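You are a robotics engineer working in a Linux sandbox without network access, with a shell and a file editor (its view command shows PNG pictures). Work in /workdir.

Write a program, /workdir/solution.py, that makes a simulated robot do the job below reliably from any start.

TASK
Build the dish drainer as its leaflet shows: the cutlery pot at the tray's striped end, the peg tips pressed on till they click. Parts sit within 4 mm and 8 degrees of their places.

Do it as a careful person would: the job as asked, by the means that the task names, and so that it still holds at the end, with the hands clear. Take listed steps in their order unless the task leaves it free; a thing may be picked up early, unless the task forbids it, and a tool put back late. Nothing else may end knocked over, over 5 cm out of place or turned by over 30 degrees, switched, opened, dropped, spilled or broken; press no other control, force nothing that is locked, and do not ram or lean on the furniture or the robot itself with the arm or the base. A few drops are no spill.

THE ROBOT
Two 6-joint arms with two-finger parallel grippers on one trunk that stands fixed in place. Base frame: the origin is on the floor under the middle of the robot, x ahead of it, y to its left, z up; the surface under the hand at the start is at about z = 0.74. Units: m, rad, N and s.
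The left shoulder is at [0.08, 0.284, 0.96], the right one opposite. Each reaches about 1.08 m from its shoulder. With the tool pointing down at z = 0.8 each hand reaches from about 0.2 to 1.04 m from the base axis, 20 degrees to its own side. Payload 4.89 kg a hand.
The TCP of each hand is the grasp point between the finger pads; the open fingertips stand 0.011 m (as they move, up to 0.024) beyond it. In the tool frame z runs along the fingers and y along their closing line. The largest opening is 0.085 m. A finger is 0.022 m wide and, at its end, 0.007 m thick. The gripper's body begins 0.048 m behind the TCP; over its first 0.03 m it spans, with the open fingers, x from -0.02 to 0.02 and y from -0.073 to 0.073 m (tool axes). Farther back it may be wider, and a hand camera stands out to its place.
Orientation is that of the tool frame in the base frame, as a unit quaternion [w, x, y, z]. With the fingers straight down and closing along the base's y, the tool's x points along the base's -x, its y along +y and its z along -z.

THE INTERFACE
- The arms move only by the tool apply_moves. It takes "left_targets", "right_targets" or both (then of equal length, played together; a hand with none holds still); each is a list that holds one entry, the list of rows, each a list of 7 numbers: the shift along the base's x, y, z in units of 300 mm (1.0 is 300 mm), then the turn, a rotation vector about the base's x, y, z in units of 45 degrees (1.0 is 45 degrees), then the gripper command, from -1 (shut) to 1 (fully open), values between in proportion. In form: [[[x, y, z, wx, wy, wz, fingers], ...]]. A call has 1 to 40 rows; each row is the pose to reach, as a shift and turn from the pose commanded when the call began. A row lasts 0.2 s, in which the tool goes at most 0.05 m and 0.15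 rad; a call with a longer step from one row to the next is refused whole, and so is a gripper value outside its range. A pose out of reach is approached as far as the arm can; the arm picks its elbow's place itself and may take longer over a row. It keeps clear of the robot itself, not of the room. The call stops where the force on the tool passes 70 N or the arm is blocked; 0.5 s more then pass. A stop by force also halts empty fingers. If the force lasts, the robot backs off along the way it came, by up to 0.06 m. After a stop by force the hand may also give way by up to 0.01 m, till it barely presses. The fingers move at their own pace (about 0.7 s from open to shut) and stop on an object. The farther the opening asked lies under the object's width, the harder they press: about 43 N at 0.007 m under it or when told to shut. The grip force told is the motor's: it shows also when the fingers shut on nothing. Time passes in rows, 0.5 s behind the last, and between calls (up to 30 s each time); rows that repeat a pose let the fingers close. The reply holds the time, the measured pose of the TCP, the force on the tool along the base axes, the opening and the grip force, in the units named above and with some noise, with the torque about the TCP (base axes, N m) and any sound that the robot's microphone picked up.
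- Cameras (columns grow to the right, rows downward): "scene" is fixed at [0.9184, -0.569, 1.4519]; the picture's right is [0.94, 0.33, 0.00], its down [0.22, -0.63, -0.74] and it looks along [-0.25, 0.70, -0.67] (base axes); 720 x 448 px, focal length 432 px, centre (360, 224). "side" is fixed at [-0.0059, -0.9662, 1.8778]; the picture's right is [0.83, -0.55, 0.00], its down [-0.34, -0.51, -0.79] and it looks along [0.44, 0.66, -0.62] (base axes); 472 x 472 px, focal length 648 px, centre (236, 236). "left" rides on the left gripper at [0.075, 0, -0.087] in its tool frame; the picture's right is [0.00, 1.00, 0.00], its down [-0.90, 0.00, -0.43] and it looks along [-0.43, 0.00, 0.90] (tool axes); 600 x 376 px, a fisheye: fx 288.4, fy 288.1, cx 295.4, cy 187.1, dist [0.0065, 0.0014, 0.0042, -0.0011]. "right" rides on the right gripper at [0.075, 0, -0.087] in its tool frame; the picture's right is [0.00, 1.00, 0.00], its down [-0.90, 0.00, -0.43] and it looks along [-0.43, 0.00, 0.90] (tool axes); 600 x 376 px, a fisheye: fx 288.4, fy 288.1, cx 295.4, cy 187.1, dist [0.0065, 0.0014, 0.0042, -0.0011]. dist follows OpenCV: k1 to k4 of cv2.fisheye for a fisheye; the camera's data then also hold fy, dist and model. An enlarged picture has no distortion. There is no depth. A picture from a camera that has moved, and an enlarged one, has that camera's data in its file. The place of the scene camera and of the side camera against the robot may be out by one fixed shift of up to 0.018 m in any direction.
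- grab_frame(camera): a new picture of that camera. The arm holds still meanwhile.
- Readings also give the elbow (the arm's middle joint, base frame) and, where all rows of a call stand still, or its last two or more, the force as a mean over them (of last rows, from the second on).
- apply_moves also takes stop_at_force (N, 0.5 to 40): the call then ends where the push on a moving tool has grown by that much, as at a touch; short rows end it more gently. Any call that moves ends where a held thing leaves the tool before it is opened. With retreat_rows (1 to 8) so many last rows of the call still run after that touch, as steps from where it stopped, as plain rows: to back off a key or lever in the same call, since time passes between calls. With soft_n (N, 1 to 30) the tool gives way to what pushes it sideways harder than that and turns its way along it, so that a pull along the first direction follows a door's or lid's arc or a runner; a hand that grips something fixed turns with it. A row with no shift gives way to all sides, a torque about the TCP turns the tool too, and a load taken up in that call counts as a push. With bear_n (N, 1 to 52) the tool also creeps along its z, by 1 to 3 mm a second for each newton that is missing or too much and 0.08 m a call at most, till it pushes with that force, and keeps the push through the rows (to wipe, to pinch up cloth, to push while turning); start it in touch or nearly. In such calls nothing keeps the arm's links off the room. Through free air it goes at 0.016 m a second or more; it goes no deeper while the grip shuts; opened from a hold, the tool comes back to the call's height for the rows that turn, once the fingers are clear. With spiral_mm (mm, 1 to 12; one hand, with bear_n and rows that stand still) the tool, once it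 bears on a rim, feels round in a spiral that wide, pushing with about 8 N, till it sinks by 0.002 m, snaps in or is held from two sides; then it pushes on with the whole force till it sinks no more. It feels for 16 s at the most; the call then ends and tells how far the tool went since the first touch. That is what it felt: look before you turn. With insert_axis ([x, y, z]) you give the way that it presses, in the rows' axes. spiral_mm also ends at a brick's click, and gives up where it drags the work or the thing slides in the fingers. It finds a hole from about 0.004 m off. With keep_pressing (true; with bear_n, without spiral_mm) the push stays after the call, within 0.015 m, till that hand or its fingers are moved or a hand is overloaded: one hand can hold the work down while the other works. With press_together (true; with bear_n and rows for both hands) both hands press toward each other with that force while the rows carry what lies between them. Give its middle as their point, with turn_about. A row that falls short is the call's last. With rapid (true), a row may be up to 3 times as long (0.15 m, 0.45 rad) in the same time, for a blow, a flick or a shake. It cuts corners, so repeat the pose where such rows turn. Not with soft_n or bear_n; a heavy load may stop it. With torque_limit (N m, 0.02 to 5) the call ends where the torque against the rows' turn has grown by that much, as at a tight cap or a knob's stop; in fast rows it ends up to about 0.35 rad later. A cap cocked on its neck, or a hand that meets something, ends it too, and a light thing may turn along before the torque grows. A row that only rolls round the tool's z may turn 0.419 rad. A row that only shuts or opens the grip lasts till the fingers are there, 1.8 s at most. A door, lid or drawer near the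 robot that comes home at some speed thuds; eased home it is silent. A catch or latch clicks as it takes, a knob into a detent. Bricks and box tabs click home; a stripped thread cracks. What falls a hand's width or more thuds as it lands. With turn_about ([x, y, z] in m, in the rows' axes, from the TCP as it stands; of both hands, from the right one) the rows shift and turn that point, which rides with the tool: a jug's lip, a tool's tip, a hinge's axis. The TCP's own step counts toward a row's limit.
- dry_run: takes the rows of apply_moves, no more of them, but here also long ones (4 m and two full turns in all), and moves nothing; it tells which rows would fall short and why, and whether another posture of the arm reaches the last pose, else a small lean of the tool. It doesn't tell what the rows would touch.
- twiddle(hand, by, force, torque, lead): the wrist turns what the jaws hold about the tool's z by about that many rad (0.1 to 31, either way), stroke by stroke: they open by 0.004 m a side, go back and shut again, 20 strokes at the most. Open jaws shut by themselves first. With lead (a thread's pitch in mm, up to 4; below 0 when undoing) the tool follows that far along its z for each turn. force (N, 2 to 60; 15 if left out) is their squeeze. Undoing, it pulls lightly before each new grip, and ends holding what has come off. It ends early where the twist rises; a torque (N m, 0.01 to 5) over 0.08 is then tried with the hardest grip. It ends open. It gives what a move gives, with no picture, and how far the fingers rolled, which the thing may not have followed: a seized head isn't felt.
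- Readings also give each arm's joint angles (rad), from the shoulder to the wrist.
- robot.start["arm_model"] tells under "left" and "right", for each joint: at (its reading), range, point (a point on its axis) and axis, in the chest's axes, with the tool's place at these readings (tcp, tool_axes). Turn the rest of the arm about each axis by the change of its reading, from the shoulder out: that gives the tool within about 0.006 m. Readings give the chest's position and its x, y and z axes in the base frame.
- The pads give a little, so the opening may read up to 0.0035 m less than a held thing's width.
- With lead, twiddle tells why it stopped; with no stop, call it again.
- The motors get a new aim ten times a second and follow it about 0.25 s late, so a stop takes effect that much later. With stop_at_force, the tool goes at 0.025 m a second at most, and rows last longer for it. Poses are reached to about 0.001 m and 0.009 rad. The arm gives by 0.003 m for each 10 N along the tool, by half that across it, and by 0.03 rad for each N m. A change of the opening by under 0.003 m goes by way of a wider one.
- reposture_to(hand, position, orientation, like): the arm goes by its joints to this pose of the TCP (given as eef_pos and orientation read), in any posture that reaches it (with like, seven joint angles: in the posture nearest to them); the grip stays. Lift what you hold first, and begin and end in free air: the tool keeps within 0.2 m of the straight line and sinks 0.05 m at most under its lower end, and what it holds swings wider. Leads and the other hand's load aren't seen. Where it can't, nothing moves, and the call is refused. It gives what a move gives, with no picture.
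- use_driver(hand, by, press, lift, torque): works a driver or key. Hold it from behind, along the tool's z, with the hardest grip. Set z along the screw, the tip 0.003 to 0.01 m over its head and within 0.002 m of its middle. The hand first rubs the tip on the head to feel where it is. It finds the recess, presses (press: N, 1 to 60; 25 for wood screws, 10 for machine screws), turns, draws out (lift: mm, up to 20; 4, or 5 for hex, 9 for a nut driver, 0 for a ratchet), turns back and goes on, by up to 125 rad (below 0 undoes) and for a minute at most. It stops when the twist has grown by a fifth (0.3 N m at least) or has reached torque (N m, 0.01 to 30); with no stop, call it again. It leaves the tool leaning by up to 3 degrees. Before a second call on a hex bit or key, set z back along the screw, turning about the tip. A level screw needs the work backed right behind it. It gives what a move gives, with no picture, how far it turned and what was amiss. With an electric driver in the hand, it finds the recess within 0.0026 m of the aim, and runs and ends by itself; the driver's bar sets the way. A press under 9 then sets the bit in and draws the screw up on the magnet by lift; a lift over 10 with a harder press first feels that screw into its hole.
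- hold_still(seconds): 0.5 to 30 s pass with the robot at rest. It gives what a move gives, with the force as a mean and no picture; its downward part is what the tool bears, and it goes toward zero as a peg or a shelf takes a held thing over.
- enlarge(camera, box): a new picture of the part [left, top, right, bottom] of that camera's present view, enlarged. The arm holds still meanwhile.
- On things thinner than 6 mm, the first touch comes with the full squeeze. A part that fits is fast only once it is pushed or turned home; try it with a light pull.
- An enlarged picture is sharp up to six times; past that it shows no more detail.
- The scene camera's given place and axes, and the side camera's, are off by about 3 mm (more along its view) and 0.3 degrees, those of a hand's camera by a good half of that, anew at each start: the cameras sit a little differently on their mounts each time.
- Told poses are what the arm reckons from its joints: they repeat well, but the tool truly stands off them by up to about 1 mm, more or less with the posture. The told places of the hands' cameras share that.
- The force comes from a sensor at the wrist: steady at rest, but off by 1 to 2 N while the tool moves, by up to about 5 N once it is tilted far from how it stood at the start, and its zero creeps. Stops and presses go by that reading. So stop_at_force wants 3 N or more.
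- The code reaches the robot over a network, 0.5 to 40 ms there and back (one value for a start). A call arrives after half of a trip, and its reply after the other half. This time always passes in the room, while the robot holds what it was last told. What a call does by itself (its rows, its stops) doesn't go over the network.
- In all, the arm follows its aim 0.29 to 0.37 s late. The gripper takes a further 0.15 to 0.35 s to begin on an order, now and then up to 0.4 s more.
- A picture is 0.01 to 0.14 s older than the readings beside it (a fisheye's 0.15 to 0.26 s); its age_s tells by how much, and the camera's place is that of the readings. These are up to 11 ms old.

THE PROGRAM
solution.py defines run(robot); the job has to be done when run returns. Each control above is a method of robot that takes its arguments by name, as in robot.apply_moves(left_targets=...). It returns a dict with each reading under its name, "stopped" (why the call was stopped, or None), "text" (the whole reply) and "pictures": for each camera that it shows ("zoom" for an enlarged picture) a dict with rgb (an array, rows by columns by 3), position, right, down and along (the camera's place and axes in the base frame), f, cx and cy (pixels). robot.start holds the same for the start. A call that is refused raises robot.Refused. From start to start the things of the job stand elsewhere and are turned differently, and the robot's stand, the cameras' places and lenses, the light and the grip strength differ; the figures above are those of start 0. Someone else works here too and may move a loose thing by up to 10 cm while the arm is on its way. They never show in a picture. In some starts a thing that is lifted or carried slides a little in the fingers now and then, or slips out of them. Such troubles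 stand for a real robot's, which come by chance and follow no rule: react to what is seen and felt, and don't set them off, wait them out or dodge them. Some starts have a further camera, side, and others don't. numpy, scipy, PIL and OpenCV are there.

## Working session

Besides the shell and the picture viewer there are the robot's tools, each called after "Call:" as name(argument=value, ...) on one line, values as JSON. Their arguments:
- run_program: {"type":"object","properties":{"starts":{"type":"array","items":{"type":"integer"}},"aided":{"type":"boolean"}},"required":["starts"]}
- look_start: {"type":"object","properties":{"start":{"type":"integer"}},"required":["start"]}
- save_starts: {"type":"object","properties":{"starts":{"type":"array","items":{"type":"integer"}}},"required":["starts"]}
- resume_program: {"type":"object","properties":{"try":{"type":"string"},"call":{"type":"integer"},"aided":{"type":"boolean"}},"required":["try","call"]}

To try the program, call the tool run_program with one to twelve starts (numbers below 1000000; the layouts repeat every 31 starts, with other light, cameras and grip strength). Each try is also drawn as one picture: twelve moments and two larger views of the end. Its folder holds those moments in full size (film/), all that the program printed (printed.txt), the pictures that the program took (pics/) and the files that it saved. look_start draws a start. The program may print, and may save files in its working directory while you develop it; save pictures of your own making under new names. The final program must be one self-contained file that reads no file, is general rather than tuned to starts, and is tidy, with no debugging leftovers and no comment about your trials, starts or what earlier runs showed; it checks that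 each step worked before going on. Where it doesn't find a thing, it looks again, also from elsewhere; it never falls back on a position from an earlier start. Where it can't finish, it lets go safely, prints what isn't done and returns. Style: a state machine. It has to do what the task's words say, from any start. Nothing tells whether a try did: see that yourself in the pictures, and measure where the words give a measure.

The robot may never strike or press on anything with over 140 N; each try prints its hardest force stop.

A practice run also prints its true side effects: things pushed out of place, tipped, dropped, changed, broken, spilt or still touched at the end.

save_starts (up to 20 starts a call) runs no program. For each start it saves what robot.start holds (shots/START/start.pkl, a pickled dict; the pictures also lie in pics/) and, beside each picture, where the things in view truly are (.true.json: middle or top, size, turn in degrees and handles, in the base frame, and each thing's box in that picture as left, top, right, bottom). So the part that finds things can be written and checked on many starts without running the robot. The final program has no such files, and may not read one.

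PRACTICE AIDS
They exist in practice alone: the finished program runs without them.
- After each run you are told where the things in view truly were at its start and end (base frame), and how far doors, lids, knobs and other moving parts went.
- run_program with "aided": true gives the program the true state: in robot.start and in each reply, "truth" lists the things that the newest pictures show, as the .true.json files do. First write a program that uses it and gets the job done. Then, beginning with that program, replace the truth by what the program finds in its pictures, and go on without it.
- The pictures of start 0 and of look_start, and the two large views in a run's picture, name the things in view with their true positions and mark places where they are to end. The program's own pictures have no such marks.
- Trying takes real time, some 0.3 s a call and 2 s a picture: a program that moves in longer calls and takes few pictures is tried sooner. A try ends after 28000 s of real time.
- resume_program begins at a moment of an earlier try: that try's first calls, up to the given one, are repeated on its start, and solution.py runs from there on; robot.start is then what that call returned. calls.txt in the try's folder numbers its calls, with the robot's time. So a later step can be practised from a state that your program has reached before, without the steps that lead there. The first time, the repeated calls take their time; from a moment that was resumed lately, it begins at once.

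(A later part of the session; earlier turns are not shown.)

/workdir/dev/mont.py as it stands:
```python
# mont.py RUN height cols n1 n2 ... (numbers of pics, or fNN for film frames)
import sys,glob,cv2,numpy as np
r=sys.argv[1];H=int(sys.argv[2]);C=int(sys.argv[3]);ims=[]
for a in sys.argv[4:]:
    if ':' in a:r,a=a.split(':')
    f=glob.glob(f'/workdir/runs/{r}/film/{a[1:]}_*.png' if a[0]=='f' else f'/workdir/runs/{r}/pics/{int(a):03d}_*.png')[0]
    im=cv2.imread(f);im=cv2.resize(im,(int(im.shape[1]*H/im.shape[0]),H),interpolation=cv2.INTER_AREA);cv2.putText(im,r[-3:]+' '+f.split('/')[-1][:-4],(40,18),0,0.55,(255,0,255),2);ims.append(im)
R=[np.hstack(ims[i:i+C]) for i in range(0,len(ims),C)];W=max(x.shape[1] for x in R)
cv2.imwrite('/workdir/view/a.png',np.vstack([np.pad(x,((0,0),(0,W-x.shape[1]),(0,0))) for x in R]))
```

```bash
cd /workdir; cat src/70_job.py
```

```text
# ------------------------------------------------------------------------------------- the job

PARKING = np.array([0.42, 0.28, 1.36])
ELSEWHERE = np.array([(0, 0, 0), (-0.5, -1, 0), (0.5, 1, 0), (-1, 0.5, 0), (1, -0.5, 0)])
NEAR_LOOKOUTS = np.array([(-0.04, -0.08, 0.22), (0.08, 0, 0.22), (-0.04, 0.08, 0.22)])
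WIDE_LOOKOUTS = np.array([(0.07, 0, 0.22), (-0.04, -0.1, 0.22), (0.16, -0.1, 0.22), (0.16, 0.1, 0.22),
                          (-0.04, 0.1, 0.22)])
PATIENCE = 20


class Seat:
    """Where a part belongs, and from how high above that it is guided.

    A mate names the seat of a support, a point of that support, and the part's point that meets it.
    The releases are the heights from which the part slides home by itself.
    """

    def __init__(self, shape, entry, *mates, releases=(0,)):
        self.shape, self.entry, self.part = shape, entry * MM, None
        self.supports = [seat for seat, _, _ in mates]
        self.theirs, self.own = (np.array([mate[i] for mate in mates]) * MM for i in (1, 2))
        self.releases = np.array(releases) * MM
        self.tries = self.misses = 0

    @property
    def points(self):
        return np.array([apply(seat.part.frame if seat.part else seat.frame, point)
                         for seat, point in zip(self.supports, self.theirs)])

    @property
    def frame(self):
        points = self.points
        theirs, own = points[-1] - points[0], self.own[-1] - self.own[0]
        turn = np.arctan2(theirs[1], theirs[0]) - np.arctan2(own[1], own[0])
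        return pose(points.mean(0), turn * Z) @ pose(-self.own.mean(0))

    @property
    def goals(self):
        return shifted(self.frame, np.outer(self.releases, Z))

    def holds(self, part):
        """Whether a part sits here, well within what the job allows."""
        frame, axes = self.frame, [2] if self.shape.round else [0, 2]
        off = part.centre - apply(frame, self.shape.centre)
        turn = min(max(angle(frame[:3, i], (part.frame @ flip)[:3, i]) for i in axes) for flip in self.shape.flips)
        return norm(off[:2]) < 2.5 * MM and abs(off[2]) < 3 * MM and turn < 5 * DEG


def leaflet_steps(tray):
    """The seats of all parts, in the leaflet's order."""
    base, sides = Seat(TRAY, 0), (-1, 1)
    base.part = tray
    bearers = [Seat(BEARER, 10, *((base, (BEARER_AT * end, 75 * side, TRAY_FLOOR), (75 * side, 0, 0))
                                  for side in sides)) for end in sides]
    rails = [Seat(RAIL, 16, *((bearer, (RAIL_AT * side, 0, 28), (BEARER_AT * end, 0, 16))
                              for end, bearer in zip(sides, bearers))) for side in sides]
    long_pegs, short_pegs = ([Seat(peg, HOLE_DEPTH, (rail, (x, 0, RAIL_HEIGHT), (0, 0, HOLE_DEPTH)))
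                              for x in holes for rail in rails]
                             for peg, holes in ((LONG_PEG, [LONG_HOLE]), (SHORT_PEG, SHORT_HOLES)))
    proud = 125 - HOLE_DEPTH
    pot = Seat(POT, proud, *((peg, (0, 0, 125), (POT_HOLE, RAIL_AT * side, proud))
                             for side, peg in zip(sides, long_pegs)))
    tips = [Seat(TIP, TIP_DEPTH, (peg, (0, 0, 125), (0, 0, TIP_DEPTH))) for peg in long_pegs]
    divider = Seat(DIVIDER, 85 - POT_FLOOR, *((pot, (25 * side, 0, 85), (25 * side, 0, 85 - POT_FLOOR))
                                              for side in sides), releases=(0, 12, 24))
    return [*bearers, *rails, *long_pegs, pot, *tips, divider, *short_pegs]


class Job:
    """The state machine: each state is a method that returns the next state, or None at the end.

    get_ready > survey > choose > approach > grasp > carry > insert > check > choose ... > inspect
    > withdraw > report is the plain way. A state whose check fails raises a Setback. That, like a
    refused call or any other fault, leads to recover, or to withdraw once a seat has had too many tries.
    """

    def __init__(self, robot):
        self.robot, self.room = robot, Room()
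        self.left, self.right = Hand(robot, "left", 1), Hand(robot, "right", -1)
        self.tray, block = Body(TRAY, np.eye(4)), Body(BLOCK, np.eye(4))
        self.room.lost = [self.tray, block, *(Body(shape, socket, block) for shape, socket in SOCKETS),
                          *(Body(shape, np.eye(4)) for shape in (POT, RAIL, RAIL, BEARER, BEARER, TIP, TIP))]
        self.seats = leaflet_steps(self.tray)
        self.hand, self.seat = self.left, self.seats[0]
        self.part = self.plan = self.errand = self.origin = self.release = None
        self.sighted, self.false_alarms = [], []
        self.setbacks = self.searches = self.silent_tips = 0

    def run(self):
        state = self.get_ready
        while state:
            try:
                state = state()
            except Exception as trouble:
                print("Setback in %s: %s." % (state.__name__, trouble))
                self.setbacks += 1
                self.seat.tries += 1
                state = (self.recover if self.seat.tries < PATIENCE else
                         self.withdraw if self.seat.tries < PATIENCE + 4 else self.report)

    # ---- moving and looking

    @property
    def elsewhere(self):
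        """A level direction that changes with each setback, so that no look is just repeated."""
        return ELSEWHERE[self.setbacks % len(ELSEWHERE)]

    @property
    def empty_seats(self):
        return [seat for seat in self.seats if not seat.part or seat.part in self.room.lost]

    @property
    def top_seats(self):
        """The filled seats on whose parts nothing is built yet."""
        filled = [seat for seat in self.seats if seat.part]
        return [seat for seat in filled if not any(seat in other.supports for other in filled)]

    @property
    def spare_parts(self):
        """The parts that could fill the present seat: first one that is in it, or was last handled."""
        parts = [part for part in self.room.all(self.seat.shape) if part.base is not self.tray]
        return sorted(parts, key=lambda part: (not self.seat.holds(part), part is not self.part,
                                               norm(part.centre[:2] - (0.3, 0))))

    @property
    def missing(self):
        return next(body for body in self.room.lost if not body.base)

    def hands_for(self, shape):
        return (self.left, self.right) if shape in (TRAY, BEARER, RAIL) else (self.right, self.left)

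    def use(self, hand):
        """Make this the working hand, with the other one parked."""
        if self.hand is not hand:
            self.park()
        self.hand = hand

    def park(self):
        self.travel(downward(PARKING * (1, self.hand.side, 1)))

    def travel(self, goal):
        self.hand.follow(*self.room.route(self.hand, goal))

    def look_over_table(self):
        """Views of the whole table, each half of it by its own hand."""
        views = []
        for hand in (self.right, self.left):
            self.use(hand)
            hand.opening = WIDE_OPEN
            for x, pitch in ((0.35, 0), (0.58, 0), (0.8, 15 * DEG)):
                place = np.maximum((x, 0.26, self.room.level + 0.34) + 0.1 * self.elsewhere, 0.35 * X)
                self.travel(downward(place * (1, hand.side, 1), pitch))
                views.append(hand.view())
        return views

    def look_round(self, point, body=None):
        """Views of a place from all sides, or enlarged ones of a body that may be there."""
        if not self.hand.load:
            self.use(self.left if point[1] > 0.3 else self.right if point[1] < -0.1 else self.hand)
        hand, views = self.hand, []
        marks = apply(body.frame, body.shape.coloured) if body else np.zeros((0, 3))
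        for offset in (NEAR_LOOKOUTS if body else WIDE_LOOKOUTS) + 0.03 * self.elsewhere:
            self.travel(self.room.lookout(hand, point, offset, marks))
            if hand.opening < WIDE_OPEN and not hand.load:
                hand.open_to(WIDE_OPEN)
            views.append(hand.view(body and body.skin))
        return views

    def lose(self, body):
        """Give a body up for lost, and break off the present step."""
        self.room.lose(body)
        raise Setback("the %s is not where it should be" % body.shape.name)

    def locate(self, bodies, points):
        """Look at bodies, closely round the points, and bring their frames up to date."""
        room, views = self.room, [self.hand.view(), self.hand.view(points)]
        base = bodies[0].base or bodies[0]
        steady = [base] + [rider for rider in room.group(base)[1:] if not rider.shape.round and rider is not self.part]
        for group in [steady] + [[body] for body in bodies if body is not base]:
            found = track(room, views, group, room.leeway(group[0]), group[0].frame if group[0].base else None)
            if not found and len(group) > 1:
                found = track(room, views[:1], group, room.leeway(base))
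            if found:
                room.move(group[0], found.motion)
            elif group[0] in (base, self.part):
                self.lose(group[0])
            else:
                self.review(views, group)
        if base.shape is DIVIDER:
            tell_ends(room, views[1:], base)
        if not self.hand.load:
            self.review(views[:1], [body for body in room.bodies if body is not base and not body.base])

    def refresh(self, views):
        """Follow the tray and the peg block, as far as they show, in case they have been nudged."""
        room = self.room
        for body in room.all(TRAY) + room.all(BLOCK):
            found = track(room, views, [body] + [rider for rider in room.group(body) if rider.shape is RAIL], ON_TABLE)
            if found and found.share > 0.8 and found.seen > 200:
                room.move(body, found.motion)

    def review(self, views, bodies):
        """Make sure that none of these things has gone from its place."""
        for body in bodies:
            if body.shape is not LEAFLET and body not in self.false_alarms and gone(self.room, views, body):
                self.lose(body)

    def locate_load(self):
        """See how the part sits in the fingers, where it may have slid or swung. Tell whether it shows."""
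        room, hand, part = self.room, self.hand, self.part
        pads, views = hand.tool @ pose(0.015 * Z), [hand.view(part.skin)]
        found = track(room, views, [part], IN_HAND, pads)
        if not found:
            turns = [*np.outer(span(90 * DEG, 5 * DEG), Y), *np.outer(span(30 * DEG, 6 * DEG), X)]
            starts = [pads @ pose(slide * MM * Z, turn) @ inv(pads) for slide in (-7, 0, 7, 14) for turn in turns]
            views.append(hand.view())
            found = best_fit(views, [part], starts, SWUNG, room.bodies, axes=pads, reaches=FAR_TO_NEAR)
            if not beyond_doubt(views, [part], found.motion, room.bodies):
                return False
        room.move(part, found.motion)
        hand.carries(part)
        return True

    def take_hold(self):
        hand, plan = self.hand, self.plan
        self.part.tried_picks.append(plan.pick)
        hand.follow(plan.pick @ pose(-0.03 * Z))
        if not hand.feel_to(plan.pick, 8) and hand.height_over(plan.pick) > 3 * MM:
            raise Setback("the fingers met something at the %s" % self.part.shape.name)
        hand.open_to(0)
        error = abs(hand.width - plan.grip.width)
        if error > 0.5 * plan.grip.width or (error > 4 * MM and self.errand != self.set_aside):
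            raise Setback("the fingers did not get the %s" % self.part.shape.name)

    def put_down(self, goal):
        """Set the load down gently on the table, in this frame if its hold allows, and let go of it."""
        room, hand, part = self.room, self.hand, self.part
        self.travel(shifted(goal, 0.03 * Z) @ inv(hand.hold))
        if self.locate_load() and not room.can_place(hand, goal, 0.03):
            goal = room.unloading(hand)
        self.travel(shifted(goal, 0.02 * Z) @ inv(hand.hold))
        hand.feel_to(shifted(goal, -0.012 * Z) @ inv(hand.hold), 4, step=2 * MM)
        hand.let_go(5 if abs(hand.tool[2, 1]) > 0.6 else FINGER_ROOM)
        part.frame = part.shape.fallen(goal)
        room.lower_to_table(part)

    def tray_plan(self, *hemmed_in):
        """A plan to slide the tray to a better place, if there is one."""
        places = [(self.hands_for(seat.shape)[0], seat.frame[:3, 3]) for seat in self.empty_seats]
        shift = self.room.tray_shift(self.tray, places, hemmed_in)
        return shift is not None and self.room.plan(self.hands_for(TRAY), self.tray, [shifted(self.tray.frame, shift)])

    def errands(self):
        """What could be done next, the best first: each a plan, if there is one, and its state."""
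        room, seat = self.room, self.seat
        hands, lift = self.hands_for(seat.shape), seat.entry + 0.03
        easy = 12 if seat.shape.slender else 4 if seat.shape is TIP else 9
        if seat.shape in (BEARER, LONG_PEG) and seat.tries < 5:
            yield self.tray_plan(), self.draw_tray
        for _, parts in itertools.groupby(self.spare_parts, lambda part: room.leeway(part) is TUMBLED):
            parts = list(parts)
            for part in parts:
                yield room.plan(hands, part, seat.goals, lift=lift, limit=easy), self.carry
            for part in parts:
                drag = room.drag(hands[0], part)
                if seat.tries % 3:
                    yield drag, self.drag_out
                yield room.relay(hands, part, seat, easy), self.set_aside
                yield room.plan(hands, part, seat.goals, lift=lift), self.carry
                yield room.turn_over(hands, part), self.set_aside
                yield self.tray_plan(part), self.draw_tray
                yield drag, self.drag_out

    # ---- states

    def get_ready(self):
        """Raise both hands, and learn how their cameras sit on them."""
        for self.hand in (self.left, self.right):
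            for offset in ELSEWHERE:
                self.travel(downward((PARKING + 0.08 * offset) * (1, self.hand.side, 1)))
                if self.hand.calibrate():
                    break
        return self.survey

    def survey(self):
        """Find the table's bounds and all things of the kit."""
        room, views = self.room, self.look_over_table()
        if room.front is None:
            find_surroundings(room, views)
        for body in [body for body in room.lost if not body.base]:
            frames = standing_frames(room, views, body.shape, room.places())
            for frame in sightings(room, views, body, frames, ON_TABLE)[:1]:
                room.regain(body, frame)
        if room.lost:
            raise Setback("the %s does not show" % self.missing.shape.name)
        room.level = np.median([body.frame[2, 3] for body in room.bodies if not body.base])
        return self.choose

    def choose(self):
        """Decide how to fill the leaflet's next seat."""
        if not self.empty_seats:
            return self.inspect
        seat = self.seat = self.empty_seats[0]
        if seat.tries >= PATIENCE:
            return self.withdraw
        seat.tries += 1
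        for plan, errand in self.errands():
            if plan:
                self.plan, self.part, self.errand, self.origin = plan, plan.part, errand, None
                return self.approach
        seat.tries += 1
        self.room.lose(self.spare_parts[0])
        raise Setback("no hand can get at the %s" % seat.shape.name)

    def approach(self):
        """Bring the open hand over the part, and see exactly where that lies."""
        plan, part, before = self.plan, self.part, self.part.frame
        self.use(plan.hand)
        self.hand.opening = plan.grip.opening
        self.travel(plan.pick @ pose(-STANDOFF * Z))
        self.locate([part], part.skin)
        self.plan = plan._replace(pick=part.frame @ inv(before) @ plan.pick)
        if norm((self.plan.pick - plan.pick)[:3, 3]) > 8 * MM or norm(turn_between(before, part.frame)) > 6 * DEG:
            return self.choose
        if self.errand in (self.draw_tray, self.drag_out):
            return self.errand
        return self.check if self.seat.holds(part) else self.grasp

    def draw_tray(self):
        """Slide the tray by its rim to where both hands reach all of it."""
        hand, tray = self.hand, self.tray
        self.take_hold()
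        start = hand.tool
        hand.feel_to(shifted(start, (self.plan.goal - tray.frame)[:3, 3] * (1, 1, 0)), 15, step=0.02)
        self.room.move(tray, pose((hand.tool - start)[:3, 3] * (1, 1, 0)))
        hand.let_go()
        self.locate([tray], tray.skin)
        return self.choose

    def drag_out(self):
        """Slide a flat part into the open, with a light press of the shut fingers."""
        hand, plan, part = self.hand, self.plan, self.part
        part.tried_picks.append(plan.pick)
        hand.follow(plan.pick @ pose(-0.02 * Z))
        hand.feel_to(plan.pick @ pose(0.01 * Z), 4, step=1.5 * MM)
        start, shift = hand.tool, (plan.goal - part.frame)[:3, 3] * (1, 1, 0)
        hand.play(in_steps([start, start, start, shifted(start, shift)], 8 * MM), bear_n=5, insert_axis=[0, 0, -1])
        self.room.move(part, pose((hand.tool - start)[:3, 3]))
        hand.follow(hand.tool @ pose(-STANDOFF * Z), step=0.02)
        hand.open_to(0.04)
        self.locate([part], part.skin)
        return self.choose

    def grasp(self):
        """Grip the part and lift it."""
        hand, part = self.hand, self.part
        self.take_hold()
        self.origin, part.frame = part.frame, hand.tool @ self.plan.hold
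        part.base, hand.clicked = None, False
        hand.carries(part)
        hand.follow(shifted(hand.tool, 0.03 * Z), step=8 * MM)
        return self.errand

    def set_aside(self):
        """Lay the part down where it can be gripped better."""
        self.put_down(self.plan.goal)
        self.locate([self.part], self.part.skin)
        return self.choose

    def carry(self):
        """Take the part over its seat, and look closely at both."""
        room, hand, seat = self.room, self.hand, self.seat
        marks = np.vstack([seat.points + way * 8 * MM for way in (X, Y, -X, -Y)])
        above = shifted(seat.frame, (seat.entry + 0.02) * Z + 0.03 * self.elsewhere)
        self.travel(room.viewpoint(hand, above @ inv(hand.hold), marks))
        if not self.locate_load():
            if abs(hand.width - hand.held_width) > 1.5 * MM:
                return self.unload
            raise Setback("the %s does not show in the hand" % seat.shape.name)
        self.locate(list(dict.fromkeys(support.part for support in seat.supports)),
                    np.vstack([seat.points + way * 0.04 for way in (X, Y, -X, -Y, -Z)]))
        for self.release in seat.releases:
            if room.can_place(hand, shifted(seat.frame, self.release * Z), seat.entry - self.release + 0.02):
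                return self.insert
        return self.unload

    def insert(self):
        """Lower the part into its seat by feel, and press it home."""
        hand, seat = self.hand, self.seat
        aim = 1.1 * MM * ELSEWHERE[max(0, seat.misses - 1) % len(ELSEWHERE)]
        mouth, home = (shifted(seat.frame, aim + height * Z) @ inv(hand.hold) for height in (seat.entry, self.release))
        hand.follow(shifted(mouth, 0.02 * Z), step=0.02)
        if hand.feel_to(shifted(mouth, 4 * MM * Z), 7):
            if not hand.feel_to(shifted(mouth, -6 * MM * Z), 7, 1.5 * MM) or hand.height_over(mouth) > -4 * MM:
                hand.press_down(10)
        if hand.height_over(mouth) < -4 * MM:
            hand.feel_to(shifted(home, -1 * MM * Z), 10, step=2 * MM if seat.entry < 0.03 else 4.5 * MM)
            if not self.release:
                hand.press_down(12 if seat.shape is TIP else 9)
        high = hand.height_over(home)
        if not (-5 * MM < high < min(seat.entry / 2, 7 * MM) or hand.clicked):
            seat.misses += 1
            hand.follow(shifted(mouth, 0.02 * Z), step=8 * MM)
            raise Setback("the %s stopped %+.0f mm from its seat" % (seat.shape.name, high / MM))
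        hand.let_go()
        return self.check

    def check(self):
        """See that the part sits where it belongs."""
        seat, part = self.seat, self.part
        part.frame, part.base = seat.frame, self.tray
        self.locate([part], part.skin)
        if seat.shape is TIP and not self.hand.clicked:
            return self.press_tip
        if not seat.holds(part):
            raise Setback("the %s sits askew" % part.shape.name)
        seat.part, self.setbacks = part, 0
        return self.choose

    def press_tip(self):
        """Press harder on a tip that has not clicked, with the ends of the shut fingers."""
        hand = self.hand
        touch = downward(apply(self.part.frame, TIP.size[2] * Z) + fingertip(0) * Z)
        hand.open_to(0)
        self.travel(shifted(touch, 0.01 * Z))
        hand.feel_to(shifted(touch, -6 * MM * Z), 5, step=1.5 * MM)
        hand.press_down(35)
        hand.follow(shifted(touch, 0.035 * Z), step=0.02)
        hand.open_to(self.plan.grip.opening)
        self.silent_tips += not hand.clicked
        hand.clicked = True
        return self.check

    def inspect(self):
        """Look over the whole drainer once more."""
        self.review(self.look_round(self.tray.centre), [seat.part for seat in self.top_seats])
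        return self.withdraw

    def recover(self):
        """After a setback, see what the hand still holds, and get it clear if it is empty."""
        hand = self.hand
        if not self.plan:
            return self.get_ready if self.room.front is None else self.survey
        if hand.dropped:
            self.room.lose(hand.load)
            self.room.lower_to_table(hand.load)
        if self.part.base is self.tray and not any(seat.part is self.part for seat in self.seats):
            self.part.base = None
        if hand.dropped or not hand.load:
            hand.let_go()
        return self.resume

    def resume(self):
        """Decide where to take up the job again."""
        if not self.hand.load:
            return self.search if self.room.lost else self.choose
        if self.searches or self.setbacks % 7 == 0 or not (self.room.lost or self.seat is self.empty_seats[0]):
            return self.unload
        return self.search if self.room.lost else self.errand

    def unload(self):
        """Put down a part that cannot go to its seat for now, or not as it is held."""
        self.put_down(self.room.unloading(self.hand))
        self.locate([self.part], self.part.skin)
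        return self.resume

    def search(self):
        """Look for a missing thing: round where it was and all over the table, by turns."""
        room, body = self.room, self.missing
        self.searches += 1
        if self.searches % 2:
            views, places = self.look_round(body.centre), room.places(body.centre)
            self.refresh(views)
        else:
            views, places = self.look_over_table(), room.places()
        for view in views:
            view.expect(room.bodies, body.shape.colour)
        guesses = [body.frame]
        if body is self.part and self.origin is not None:
            guesses += [*shifted(self.seat.frame, np.outer([0, 0.5, 1], self.seat.entry * Z)), self.origin]
        guesses = [frame for frame in guesses if not gone(room, views, Body(body.shape, frame))]
        if len(body.shape.rests) > 1:
            frames = lying_frames(room, views, body.shape, places) + propped_frames(room, views, body.shape, places)
            seen = sightings(room, views, body, frames, TUMBLED)
        else:
            seen = sightings(room, views, body, standing_frames(room, views, body.shape, places), ON_TABLE)
        self.sighted = seen[:1] + guesses + seen[1:12]
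        return self.confirm

    def confirm(self):
        """Look closely at the likeliest sighting of the missing thing."""
        room, body = self.room, self.missing
        if not self.sighted:
            raise Setback("the %s does not show" % body.shape.name)
        first = Body(body.shape, self.sighted[0])
        alike = [norm(apply(frame, body.shape.centre) - first.centre) < 0.03 for frame in self.sighted]
        starts = [frame @ inv(body.frame) for frame, same in zip(self.sighted, alike) if same]
        self.sighted = [frame for frame, same in zip(self.sighted, alike) if not same]
        views, group = self.look_round(first.centre, first), room.group(body)
        found = best_fit(views, group, starts, room.leeway(first), room.bodies, reaches=FAR_TO_NEAR)
        starts = [motion @ found.motion for motion in look_alikes(body.moved(found.motion))]
        found = best_fit(views, group, starts, room.leeway(first), room.bodies, reaches=FAR_TO_NEAR[1:])
        if not beyond_doubt(views, group, found.motion, room.bodies):
            return self.confirm
        if norm(body.moved(found.motion).centre - body.centre) < 4 * MM:
            self.false_alarms.append(body)
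        room.regain(body, found.motion @ body.frame)
        if body.shape is DIVIDER:
            tell_ends(room, views, body)
        self.searches = 0
        for seat in self.seats:
            if seat.part is body:
                stays = seat.holds(body) or seat not in self.top_seats
                seat.part, body.base = (body, self.tray) if stays else (None, None)
        return self.resume

    def withdraw(self):
        """Put down what is held, and take the hands clear."""
        hand = self.hand
        if hand.load and not hand.dropped:
            self.put_down(self.room.unloading(hand))
        if not hand.opening:
            hand.let_go()
        self.park()
        return self.report

    def report(self):
        """Say what is not done, if anything."""
        undone = ["a %s is not fitted" % seat.shape.name for seat in self.empty_seats]
        undone += ["a tip has not clicked, though it was pressed hard"] * self.silent_tips
        print("Not done: %s." % "; ".join(undone) if undone else "The drainer is built.")


def run(robot):
    Job(robot).run()
```

```bash
cd /workdir; cat src/60_finding.py; grep -n -i "grab_frame\|enlarge" runs/021_start108/calls.txt | head -5
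```

```text
# ------------------------------------------------------------------------------ finding things

RECOGNISED, CERTAIN = 0.6, 0.85
FAR_TO_NEAR = (6 * MM, 3 * MM, 1.5 * MM, 1 * MM)


def table_edge(views, start, along, outward):
    """The first point, going outward from the start, on a long straight edge of the table, or None."""
    edge = Shape("table edge")
    edge.line(-along / MM, along / MM, Z, Z, 5)
    edge.box((-1, 1), (-1, 1), (-3, -1))
    places = start + np.outer(np.arange(0, 0.42, 2 * MM), outward)
    scores = edge_scores(views, Body(edge, np.eye(4)), pose(places), 2 * MM)
    first = np.argmax(scores > 0.72 * scores.max())
    return places[first + scores[first:first + 4].argmax()] if scores.max() > 0.3 else None


def find_leaflet(views, near):
    """The leaflet that stands somewhere near a point at the back of the table, or None."""
    board, places, found = Body(LEAFLET, np.eye(4)), grid(near, 0.1, 0.3, 8 * MM), []
    frames = np.vstack([pose(places, turn * Z) for turn in span(12 * DEG, 2 * DEG)])
    scores = edge_scores(views, board, frames, 7 * MM)
    for _ in range(16):
        frame = frames[scores.argmax()]
        scores[norm((frames - frame)[:, :2, 3] / (12 * MM, 30 * MM), axis=1) < 1] = 0
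        there = board.moved(frame)
        there = there.moved(fit(views, [there], ON_TABLE, reaches=(10 * MM, 6 * MM, 4 * MM)).motion)
        fits = [fit([view], [there], 3 * BETWEEN_VIEWS, reaches=(4 * MM, 3 * MM)) for view in views]
        found.append((sum(one.share * one.seen for one in fits) / (sum(one.seen for one in fits) + 15), there))
    share, there = max(found, key=lambda sighting: sighting[0])
    return there if share > RECOGNISED else None


def find_surroundings(room, views):
    """Find the wall, the table's front edge, the kit's leaflet and any other beside it."""
    wall = table_edge(views, np.array([0.76, 0.48, room.level]), 0.3 * X, Y)
    front = table_edge(views, np.array([0.6, 0.05, room.level]), 0.45 * Y, -X)
    if wall is None or front is None:
        raise Setback("the table's edges do not show")
    views = [view for view in views if view.eye[0] > 0.45]
    own, other = (find_leaflet(views, np.array([front[0] + 0.62, wall[1] - y, room.level])) for y in (0.55, 1.3))
    if not own:
        raise Setback("the leaflet does not show")
    room.wall, room.front = wall[1], front[0]
    room.bodies += [own, other] if other else [own]


def settled(relief, body, motions):
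    """The motions, each with the tilt and the rise by which a body comes to rest on the relief."""
    low, high = body.skin.min(0), body.skin.max(0)
    inset = np.minimum((high - low) / 2, 5 * MM) * (1, 1, 0)
    sole = box_points(np.array([low + inset, np.r_[high[:2], low[2]] - inset]), 8 * MM)
    sole = np.unique(sole, axis=0)
    pitch, roll = (Y, X) if (high - low) @ (X - Y) > 0 else (X, Y)
    slopes = np.arcsin(np.minimum(np.array([5, 10, 16, 24, 32, 42, 54, 66]) * MM / max(high - low), 0.9))
    tilts = [0 * Z, *np.outer(np.r_[slopes, -slopes], pitch), *np.outer([0.2, -0.2, 0.45, -0.45], roll)]
    tilts = np.array([turned(np.eye(4), tilt, sole.mean(0)) for tilt in tilts])
    rested = []
    for chunk in np.array_split(motions, len(motions) // 2000 + 1):
        soles = (apply(chunk, apply(tilt, sole)) for tilt in tilts)
        rises = np.array([(relief(points) - points[..., 2]).max(1) for points in soles])
        best = (rises + 1.5 * MM * (np.arange(len(tilts)) > 0)[:, None]).argmin(0)
        rested.append(pose(np.outer(np.choose(best, rises), Z)) @ chunk @ tilts[best])
    return np.concatenate(rested)


def merits(views, body, motions, tolerance):
    """For each motion of a body, how well it suits the colours and the edges of the pictures."""
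    marks = apply(motions, apply(body.frame, body.shape.coloured))
    colours = 0.4 * colour_at(views, marks, body.shape.colour, [0]) + 0.2 * news_at(views, marks, body.shape.colour)
    return colours.mean(1) + edge_scores(views, body, motions, tolerance)


def best_motions(views, body, motions, count):
    """The motions of most merit, all unlike and not too many to one place."""
    if not len(motions):
        return []
    scores, ends, chosen = merits(views, body, motions, 3.2 * MM), apply(motions, body.skin[[0, -1]]), []
    while len(chosen) < count and scores.max() > 0.45:
        best = scores.argmax()
        chosen.append(motions[best])
        scores[norm(ends - ends[best], axis=2).max(1) < 14 * MM] = 0
        scores[norm((ends - ends[best]).mean(1), axis=1) < 0.05] *= 0.94
    return chosen


def colour_round(views, shape, centres):
    """How much of a part's colour shows just beyond its reach from each centre."""
    ring = rotate(pose(turn=np.outer(np.arange(8) * 45 * DEG, Z)), 0.65 * norm(shape.size) * X)
    return colour_at(views, centres[:, None] + ring, shape.colour, [0]).mean(1)


def standing_frames(room, views, shape, places):
    """Likely frames of a part that stands upright on the table."""
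    body = Body(shape, np.eye(4))
    return best_motions(views, body, coloured_motions(views, body, places, [0], room.bodies), 10)


def lying_frames(room, views, shape, places):
    """Likely frames of a part that lies on any of its faces, on the table or on other things."""
    frames, relief = [], room.relief()
    for body in (Body(shape, rest) for rest in shape.rests):
        motions = coloured_motions(views, body, places, np.arange(0, 0.06, 0.012), room.bodies)
        if len(motions):
            frames += [motion @ body.frame for motion in best_motions(views, body, settled(relief, body, motions), 24)]
    return frames


def coloured_spots(room, views, shape, places):
    """The free points over these places at which several views show a patch of a part's colour."""
    spots = np.vstack([places[::3] + height * Z for height in np.arange(0, 0.15, 5 * MM)])
    spots = spots[colour_at(views, spots, shape.colour, [0], 0) > 0.6]
    spots = spots[sum(news_at([view], spots, shape.colour) for view in views) > 1.3]
    spots = spots[colour_round(views, shape, spots) < 0.55]
    for other in room.bodies:
        spots = spots[other.distance(spots) > 0.04 * (other.shape is LEAFLET)]
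    return spots


def propped_frames(room, views, shape, places):
    """Likely frames of a part that leans or hangs at any angle, by a random search that closes in."""
    spots, frames = coloured_spots(room, views, shape, places), []
    for body in [Body(shape, rest) for rest in shape.rests if len(spots)]:
        def ranked(motions, tolerance):
            lowest = apply(motions @ body.frame, shape.corners)[..., 2].min(1)
            merit = sum(merits([view], body, motions, tolerance) for view in views)
            return motions[np.argsort(2 * ramp(room.level - lowest, tolerance, 0.03) - merit)]

        pool = (pose(DICE.choice(spots, 80000), np.outer(DICE.uniform(-np.pi, np.pi, 80000), Z))
                @ pose(turn=DICE.normal(0, 0.7, (80000, 3)) * (1, 1, 0)) @ pose(-body.centre))
        pool = ranked(pool, 7 * MM)[:3000]
        for _ in range(6):
            near = norm(apply(pool - pool[0], body.centre[None])[:, 0], axis=1) < 0.04
            motions, pool = pool[near], pool[~near | near.all()]
            for spread in (6 * MM, 5 * MM, 4 * MM, 3 * MM, 2 * MM):
                shifts, turns = DICE.normal(0, spread / 2, (2, 3000, 3))
                jolts = pose(body.centre + shifts, 4 * turns / norm(shape.size)) @ pose(-body.centre)
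                motions = ranked(DICE.choice(motions[:60], 3000) @ jolts, spread)
            frames += list(motions[[0, 20]] @ body.frame)
    return frames


def sightings(room, views, body, frames, loose):
    """The frames near these, the likeliest first, in which a lost body shows with all that rides on it."""
    seen = []
    for frame in frames:
        found = best_fit(views, room.group(body), [frame @ inv(body.frame)], loose, room.bodies,
                         reaches=(6 * MM, 3 * MM, 2 * MM))
        there = body.moved(found.motion)
        news = news_at(views, apply(there.frame, body.shape.coloured), body.shape.colour).mean()
        trust = found.share + 0.3 * (news - room.taken(there))
        if min(found.share, trust) > RECOGNISED and not there.doubles(room.bodies):
            seen.append((trust - 8 / found.seen, there.frame))
    return [frame for _, frame in sorted(seen, key=lambda sighting: -sighting[0])]


def look_alikes(body):
    """The motions that turn a loose part, where it lies, into ways of lying that look much the same."""
    frames = [body.frame @ body.shape.flip(axis) for axis in (X, Y, Z) if len(body.shape.rests) > 1]
    if body.shape is TIP:
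        ways = [(0, 0), (180, 0), *((90, heading) for heading in range(0, 360, 30))]
        frames += [pose(body.centre, heading * DEG * Z) @ pose(turn=tilt * DEG * Y) @ pose(-TIP.centre)
                   for tilt, heading in ways]
    return [frame @ inv(body.frame) for frame in [body.frame, *frames]]


def beyond_doubt(views, bodies, motion, others):
    """Whether edges and colour show the bodies after a motion, granting each view a small error."""
    others = [other for other in others if other not in bodies]
    bodies = [body.moved(motion) for body in bodies]
    fits = [fit([view], bodies, BETWEEN_VIEWS, others, reaches=(1.5 * MM, 1 * MM)) for view in views]
    body = bodies[0]
    if body.doubles(others):
        return False
    whole = sum(len(outline(body, view.eye)[0]) for view in views)
    share = sum(found.share * found.seen for found in fits) / max(sum(found.seen for found in fits) + 5, whole / 5)
    colour = colour_at(views, apply(body.frame, body.shape.coloured), body.shape.colour, [0]).mean()
    return share + 0.25 * max(0, colour - colour_round(views, body.shape, body.centre[None])[0]) > CERTAIN


def track(room, views, bodies, loose, axes=None):
    """Fit bodies that are about where they were. Return the fit, or None if they do not show."""
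    axes = pose(bodies[0].centre) if axes is None else axes
    shape, frame, half_turn = bodies[0].shape, bodies[0].frame, []
    if (shape is RAIL and loose is ON_TABLE) or (shape is TIP and (loose is ON_TABLE or loose is TUMBLED)):
        half_turn = [frame @ shape.flip(Z if shape is RAIL else X) @ inv(frame)]
    found = best_fit(views, bodies, [np.eye(4), *half_turn], loose, room.bodies, axes=axes,
                     reaches=(2 * MM, 1.5 * MM, 1 * MM))
    nudges = [size * loose * way for way in np.eye(6) if loose @ way > (2 * DEG if way[3:].any() else 3 * MM)
              for size in (-0.5, 0.5, -1, 1, -2, 2)]
    for good_enough, tries in ((0.92, [np.zeros(6)]), (0.75, nudges)):
        if found.share < good_enough:
            starts = [axes @ pose(nudge[:3], nudge[3:]) @ inv(axes) for nudge in tries] + half_turn
            other = best_fit(views, bodies, starts, loose, room.bodies, axes=axes, reaches=FAR_TO_NEAR)
            if other.share > found.share + 0.05 and other.share * other.seen > 0.9 * found.share * found.seen:
                found = other
    return found if found.share > RECOGNISED else None


def tell_ends(room, views, divider):
    """Turn the frame of a loose divider end for end if its corners show it to lie that way."""
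    def misfit(view, corner):
        others = [other for other in room.bodies if other is not divider]
        corner = corner.moved(fit([view], [corner], BETWEEN_VIEWS, others, reaches=(1.5 * MM, 1 * MM)).motion)
        edges = visible_edges(view, [corner], others)
        if len(edges[0]) < 25:
            return np.nan
        offsets, strengths = nearby_edges(view, *edges, 1 * MM)
        return np.where(strengths > 0.4, abs(offsets), 1).min(1).clip(0, 0.6 * MM).mean()

    other_way = divider.frame @ DIVIDER.flip(Y)
    gains = [misfit(view, Body(corner, divider.frame)) - misfit(view, Body(opposite, other_way))
             for view in views for corner, opposite in zip(DIVIDER_CORNERS, DIVIDER_CORNERS[::-1])]
    if np.nansum(gains) > 0.05 * MM:
        divider.frame = other_way


def gone(room, views, body):
    """Whether near pictures show the place where a body was, and not the body."""
    views = [view for view in views if norm(body.centre - view.eye) < 0.42]
    whole = sum(len(outline(body, view.eye)[0]) for view in views)
    found = fit(views, [body], room.leeway(body), room.bodies, reaches=(5 * MM, 3 * MM, 2 * MM))
    return found.seen > 0.5 * whole and found.share < 0.5
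1:1 0.1 s grab_frame
2:2 0.1 s grab_frame
5:5 6.2 s enlarge
7:7 8.5 s enlarge
9:9 11.0 s enlarge
```

```bash
cd /workdir; ls runs/021_start108/pics | grep png | sed 's/.png//' | tr '\n' ' '; echo; cat runs/021_start108/calls.txt | awk '{printf "%s:%s:%s ", $1,$2,substr($4,1,4)}' | fold -w 250 | tail -18
```

```text
000_left 000_right 000_scene 000_side 001_left 002_right 006_zoom 008_zoom 010_zoom 014_zoom 016_zoom 019_zoom 021_right 024_right 026_right 030_left 033_left 035_left 038_left 039_zoom 048_left 049_zoom 052_left 053_zoom 061_zoom 062_left 063_zoom 073_left 074_zoom 077_left 078_zoom 086_zoom 087_left 088_zoom 098_left 099_zoom 103_left 104_zoom 111_zoom 112_left 113_zoom 122_left 123_zoom 127_left 128_zoom 135_zoom 136_left 137_zoom 146_left 147_zoom 149_left 150_zoom 159_left 160_zoom 165_right 166_zoom 173_zoom 174_right 175_zoom 185_right 186_zoom 189_right 190_zoom 196_zoom 197_right 198_zoom 207_right 208_zoom 210_right 211_zoom 219_zoom 220_right 221_zoom 231_right 232_zoom 236_right 237_zoom 243_zoom 244_right 245_zoom 254_right 255_zoom 257_right 258_zoom 265_zoom 266_right 268_zoom 269_right 271_zoom 272_right 275_zoom 276_right 278_zoom 279_right 281_zoom 282_right 285_zoom 286_right 288_zoom 289_right 295_right 296_zoom 298_right 299_zoom 305_zoom 306_right 307_zoom 316_right 317_zoom 319_right 320_zoom 326_zoom 327_right 328_zoom 337_right 338_zoom 340_right 341_zoom 348_zoom 349_right 350_zoom 358_right 359_zoom 361_right 362_zoom 370_zoom 371_right 372_zoom 380_right 381_zoom 383_right 384_zoom 392_zoom 393_right 394_zoom 402_right 403_zoom 405_right 406_zoom 412_zoom 413_right 414_zoom 423_right 424_zoom 426_right 427_zoom 434_zoom 435_right 436_zoom 445_right 446_zoom 449_right 450_zoom 456_zoom 457_right 458_zoom 467_right 468_zoom 471_right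 473_right 475_right 477_right 479_right 
 145:270.4:appl 146:270.4:enla 147:270.4:grab 148:270.4:enla 149:272.4:appl 150:273.8:appl 151:276.1:appl 152:277.5:appl 153:279.1:appl 154:280.6:appl 155:282.8:appl 156:284.6:appl 157:284.6:grab 158:284.7:enla 159:289.1:appl 160:289.1:grab 161:289.1
:enla 162:290.7:appl 163:292.9:appl 164:295.1:appl 165:297.2:appl 166:301.6:appl 167:301.6:enla 168:301.6:grab 169:301.7:enla 170:303.7:appl 171:305.1:appl 172:307.1:appl 173:309.0:appl 174:310.4:appl 175:312.6:appl 176:314.5:appl 177:314.5:grab 178:
314.5:enla 179:319.6:appl 180:319.6:grab 181:319.6:enla 182:321.1:appl 183:323.4:appl 184:325.2:appl 185:327.2:appl 186:332.6:appl 187:336.3:appl 188:336.3:enla 189:336.3:grab 190:336.4:enla 191:338.5:appl 192:339.9:appl 193:341.9:appl 194:347.0:appl
 195:348.0:appl 196:349.4:appl 197:351.7:appl 198:353.5:appl 199:353.5:grab 200:353.6:enla 201:359.8:appl 202:363.1:appl 203:363.1:grab 204:363.1:enla 205:364.6:appl 206:366.8:appl 207:368.9:appl 208:370.9:appl 209:375.7:appl 210:375.7:enla 211:375.7
:grab 212:375.8:enla 213:377.7:appl 214:379.3:appl 215:381.4:appl 216:382.8:appl 217:384.2:appl 218:386.9:appl 219:388.7:appl 220:388.7:grab 221:388.8:enla 222:393.8:appl 223:393.8:grab 224:393.8:enla 225:395.4:appl 226:397.6:appl 227:399.6:appl 228:
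401.7:appl 229:406.9:appl 230:406.9:enla 231:407.2:grab 232:413.9:appl 233:413.9:enla 234:414.3:grab 235:422.1:appl 236:422.1:enla 237:422.5:grab 238:430.3:appl 239:430.3:enla 240:430.6:grab 241:439.1:appl 242:439.1:enla 243:439.5:grab 244:448.4:appl
 245:448.4:enla 246:448.7:grab 247:457.1:appl 248:457.1:enla 249:457.3:grab 250:467.5:appl 251:467.5:enla 252:467.7:grab 253:476.2:appl 254:479.9:appl 255:481.8:appl 256:483.6:appl 257:483.6:grab 258:483.6:enla 259:486.5:appl 260:486.5:grab 261:486.6
:enla 262:488.1:appl 263:490.3:appl 264:492.4:appl 265:494.4:appl 266:499.1:appl 267:499.1:enla 268:499.2:grab 269:499.2:enla 270:501.0:appl 271:502.7:appl 272:504.7:appl 273:506.1:appl 274:507.6:appl 275:509.8:appl 276:511.6:appl 277:511.6:grab 278:
511.7:enla 279:518.1:appl 280:518.1:grab 281:518.1:enla 282:519.6:appl 283:521.9:appl 284:523.9:appl 285:525.9:appl 286:530.9:appl 287:530.9:enla 288:531.0:grab 289:531.0:enla 290:532.8:appl 291:534.5:appl 292:536.5:appl 293:540.5:appl 294:542.0:appl
 295:544.2:appl 296:546.0:appl 297:546.0:grab 298:546.1:enla 299:551.1:appl 300:551.1:grab 301:551.1:enla 302:552.6:appl 303:554.9:appl 304:556.9:appl 305:558.9:appl 306:564.4:appl 307:564.4:enla 308:564.5:grab 309:564.5:enla 310:566.5:appl 311:568.1
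:appl 312:570.2:appl 313:572.0:appl 314:573.4:appl 315:575.7:appl 316:577.5:appl 317:577.5:grab 318:577.5:enla 319:582.2:appl 320:582.2:grab 321:582.3:enla 322:583.8:appl 323:586.0:appl 324:588.1:appl 325:590.1:appl 326:595.8:appl 327:596.6:appl 328:
596.7:enla 329:596.7:grab 330:596.7:enla 331:598.3:appl 332:600.0:appl 333:602.0:appl 334:603.8:appl 335:605.3:appl 336:607.5:appl 337:609.4:appl 338:609.4:grab 339:609.4:enla 340:613.8:appl 341:613.8:grab 342:613.8:enla 343:615.3:appl 344:617.5:appl
 345:619.4:appl 346:621.4:appl 347:627.0:appl 348:628.0:appl 349:628.0:enla 350:628.1:grab 351:628.1:enla 352:630.1:appl 353:631.5:appl 354:633.5:appl 355:635.4:appl 356:636.8:appl 357:639.1:appl 358:640.9:appl 359:640.9:grab 360:640.9:enla 361:646.2
:appl 362:646.2:grab 363:646.3:enla 364:647.8:appl 365:650.0:appl 366:652.1:appl 367:654.1:appl 368:659.6:appl 369:659.6:enla 370:659.6:grab 371:659.6:enla 372:661.4:appl 373:662.8:appl 374:665.1:appl 375:666.9:appl 376:668.3:appl 377:670.6:appl 378:
672.4:appl 379:672.4:grab 380:672.5:enla 381:676.8:appl 382:676.8:grab 383:676.8:enla 384:678.3:appl 385:680.5:appl 386:682.4:appl 387:684.4:appl 388:690.1:appl 389:691.7:appl 390:691.7:enla 391:691.8:grab 392:691.8:enla 393:696.3:appl 394:697.7:appl
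 395:700.0:appl 396:701.8:appl 397:703.2:appl 398:705.5:appl 399:707.3:appl 400:707.3:grab 401:707.3:enla 402:715.2:appl 403:716.1:appl 404:716.1:grab 405:716.1:enla 406:717.6:appl 407:719.9:appl 408:721.9:appl 409:723.9:appl 410:729.7:appl 411:729.7
:enla 412:729.8:grab 413:729.8:enla 414:731.5:appl 415:732.9:appl 416:735.0:appl 417:736.8:appl 418:738.4:appl 419:740.7:appl 420:742.5:appl 421:742.5:grab 422:742.5:enla 423:746.0:appl 424:748.2:appl 425:748.2:grab 426:751.5:appl 427:751.5:grab 428:
755.0:appl 429:755.0:grab 430:758.2:appl 431:758.2:grab 432:761.7:appl 433:761.7:grab 434:767.3:appl 435:768.3:appl 
```

```bash
cd /workdir/dev; python mont.py 021_start108 300 4 258 265 266 268 288 296 299 305
```

```text
(no output)
```

View /workdir/view/a.png

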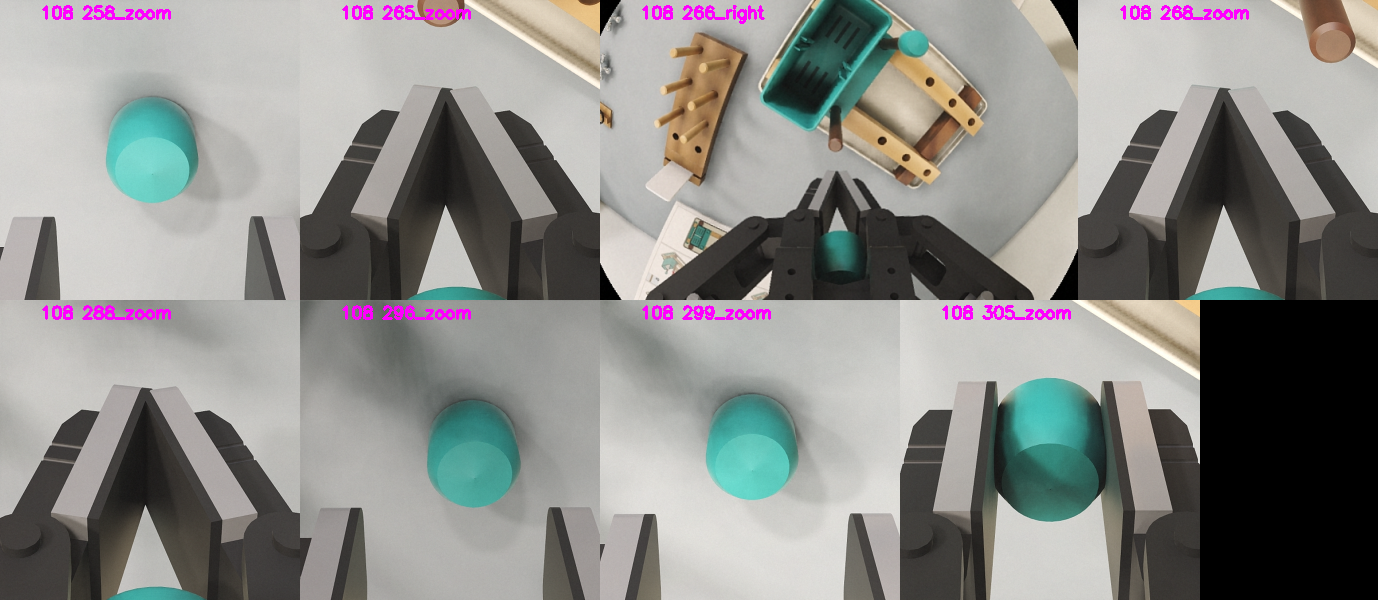

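```bash
cd /workdir/dev; args=""; for s in 91 101 102 103 104 105 106 107 108 109 110 111; do n=$(ls ../runs/021_start$s/pics/*_right.png | tail -4 | head -1 | xargs basename | cut -c1-3); args="$args 021_start$s:$n"; done; python mont.py x 330 3 $args; cat endcheck.py | head -50; head -12 end019.txt; cat ends.py | head -40
```

```text
import numpy as np,sys
N={'B':[(105,0),(-105,0)],'R':[(0,50),(0,-50)],'S':[(x,y) for x in(-30,-75,-120) for y in(50,-50)],'L':[(45,50),(45,-50)],'P':[(75.5,0)],'D':[(92,0)],'T':[(45,50),(45,-50)]}
for l in open(sys.argv[1]):
    w=l.split();tx,ty,ta=map(float,w[1].split(','));a=np.radians(ta);R=np.array([[np.cos(a),np.sin(a)],[-np.sin(a),np.cos(a)]]);e=[];t=[]
    for x in w[2:]:
        if x in N:k=x;continue
        v=list(map(float,x.split(',')));p=R@(np.array(v[:2])-(tx,ty));e.append((min(np.linalg.norm(p-n) for n in N[k]),k))
        if len(v)>2:m=180 if k in'BD' else 360;t.append(abs((v[2]-ta+m/2)%m-m/2))
    print(w[0],'worst %.1f mm (%s)'%max(e),'turn %.0f deg'%max(t),len(e))
77 592,51,-94 B 600,156,86 586,-53,-94 R 543,55,-94 642,48,-94 S 545,85 645,78 548,130 647,123 550,175 650,168 L 540,9 640,3 P 588,-24,-93 D 587,-40,-93 T 540,9
78 540,99,-160 B 442,63,-160 640,134,20 R 558,51,-160 524,146,-160 S 552,156 586,61 595,170 629,76 637,185 671,91 L 482,130 516,36 P 471,74,-160 D 455,68,-160 T 482,130
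79 741,30,-144 B 827,91,-144 657,-33,36 R 771,-11,-144 713,69,-144 S 737,87 796,6 773,114 832,33 809,140 868,59 L 676,42 735,-38 P 681,-17,-144 D 668,-26,-144 T 676,42
80 622,111,-22 B 720,71,-22 526,150,158 R 605,64,-22 642,157,-22 S 576,75 614,168 535,92 572,185 494,109 531,202 L 646,47 684,140 P 694,82,-22 D 710,76,158 T 646,47
81 592,74,-85 B 584,178,-85 601,-31,95 R 642,79,-85 542,70,-85 S 540,100 639,109 536,145 636,153 532,190 632,198 L 546,25 646,34 P 599,0,-85 D 600,-16,-85 T 546,25
82 622,14,-169 B 726,34,-169 520,-7,-169 R 632,-36,-169 614,62,-169 S 643,68 661,-31 687,76 706,-21 731,86 750,-13 L 569,53 588,-45 P 548,-2,-169 D 532,-4,-169 T 569,53
83 616,56,-81 B 634,-47,99 599,160,-81 R 666,65,-80 567,49,-80 S 562,78 661,94 554,123 653,139 546,167 646,184 L 575,4 674,21 P 630,-18,-80 D 633,-34,-80 T 674,21
84 612,42,-87 B 607,146,93 616,-64,93 R 662,44,-87 562,39,-88 S 560,69 661,73 558,114 659,119 557,159 656,163 L 563,-7 664,-1 P 615,-34,-87 D 617,-50,-87 T 563,-7
85 610,47,-93 B 606,-58,87 617,152,-93 R 562,50,-93 662,44,-93 S 564,80 664,75 566,125 666,120 568,170 668,164 L 560,5 660,-1 P 608,-28,-93 D 607,-44,-93 T 660,-1
86 598,42,-168 B 701,63,-168 495,21,-168 R 588,91,-168 608,-7,-168 S 617,97 637,0 661,106 682,9 705,115 726,17 L 543,82 564,-16 P 524,27,-168 D 509,24,-168 T 564,-16
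87 684,-48,-152 B 777,2,-152 592,-97,28 R 660,-4,-152 708,-91,-152 S 686,11 734,-77 726,32 774,-56 766,53 815,-35 L 620,-25 669,-112 P 617,-83,-152 D 604,-90,-151 T 620,-25
88 604,38,-97 B 592,-66,-97 616,142,-97 R 654,32,-97 555,44,-97 S 558,73 658,61 564,118 663,106 569,163 668,151 L 550,-1 649,-13 P 596,-37,-97 D 594,-53,-97 T 550,-1
import sys,glob,cv2,numpy as np,json
from lib import *
ims=[];E={l.split()[0]:l.split() for l in open(sys.argv[2])}
for d in sorted(glob.glob('/workdir/runs/%s_start*'%sys.argv[1]),key=lambda d:int(d.split('start')[1])):
    s=d.split('start')[1];x,y,a=map(float,E[s][1].split(','));c=np.array([x/1000,y/1000,0.81])
    f=sorted(glob.glob(d+'/pics/*_right.png')+glob.glob(d+'/pics/*_left.png'))[-5:]
    st=apply(pose(c,a*DEG*Z),np.array([0.3,0,0]));f=min(f,key=lambda f:norm(np.array(json.load(open(f[:-3]+'json'))['position'])-st))
    j=json.load(open(f[:-3]+'json'));im=cv2.imread(f)
    u,v=project(j,apply(inv(camera_frame(j)),c));u=int(np.clip(u,150,450));v=int(np.clip(v,140,236))
    im=cv2.resize(im[v-140:v+140,u-150:u+150],None,fx=1.5,fy=1.5,interpolation=cv2.INTER_CUBIC);cv2.putText(im,s,(5,22),0,0.8,(255,0,255),2);ims.append(im)
cv2.imwrite('/workdir/view/a.png',np.vstack([np.hstack(ims[i:i+4]) for i in range(0,12,4)]))
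```

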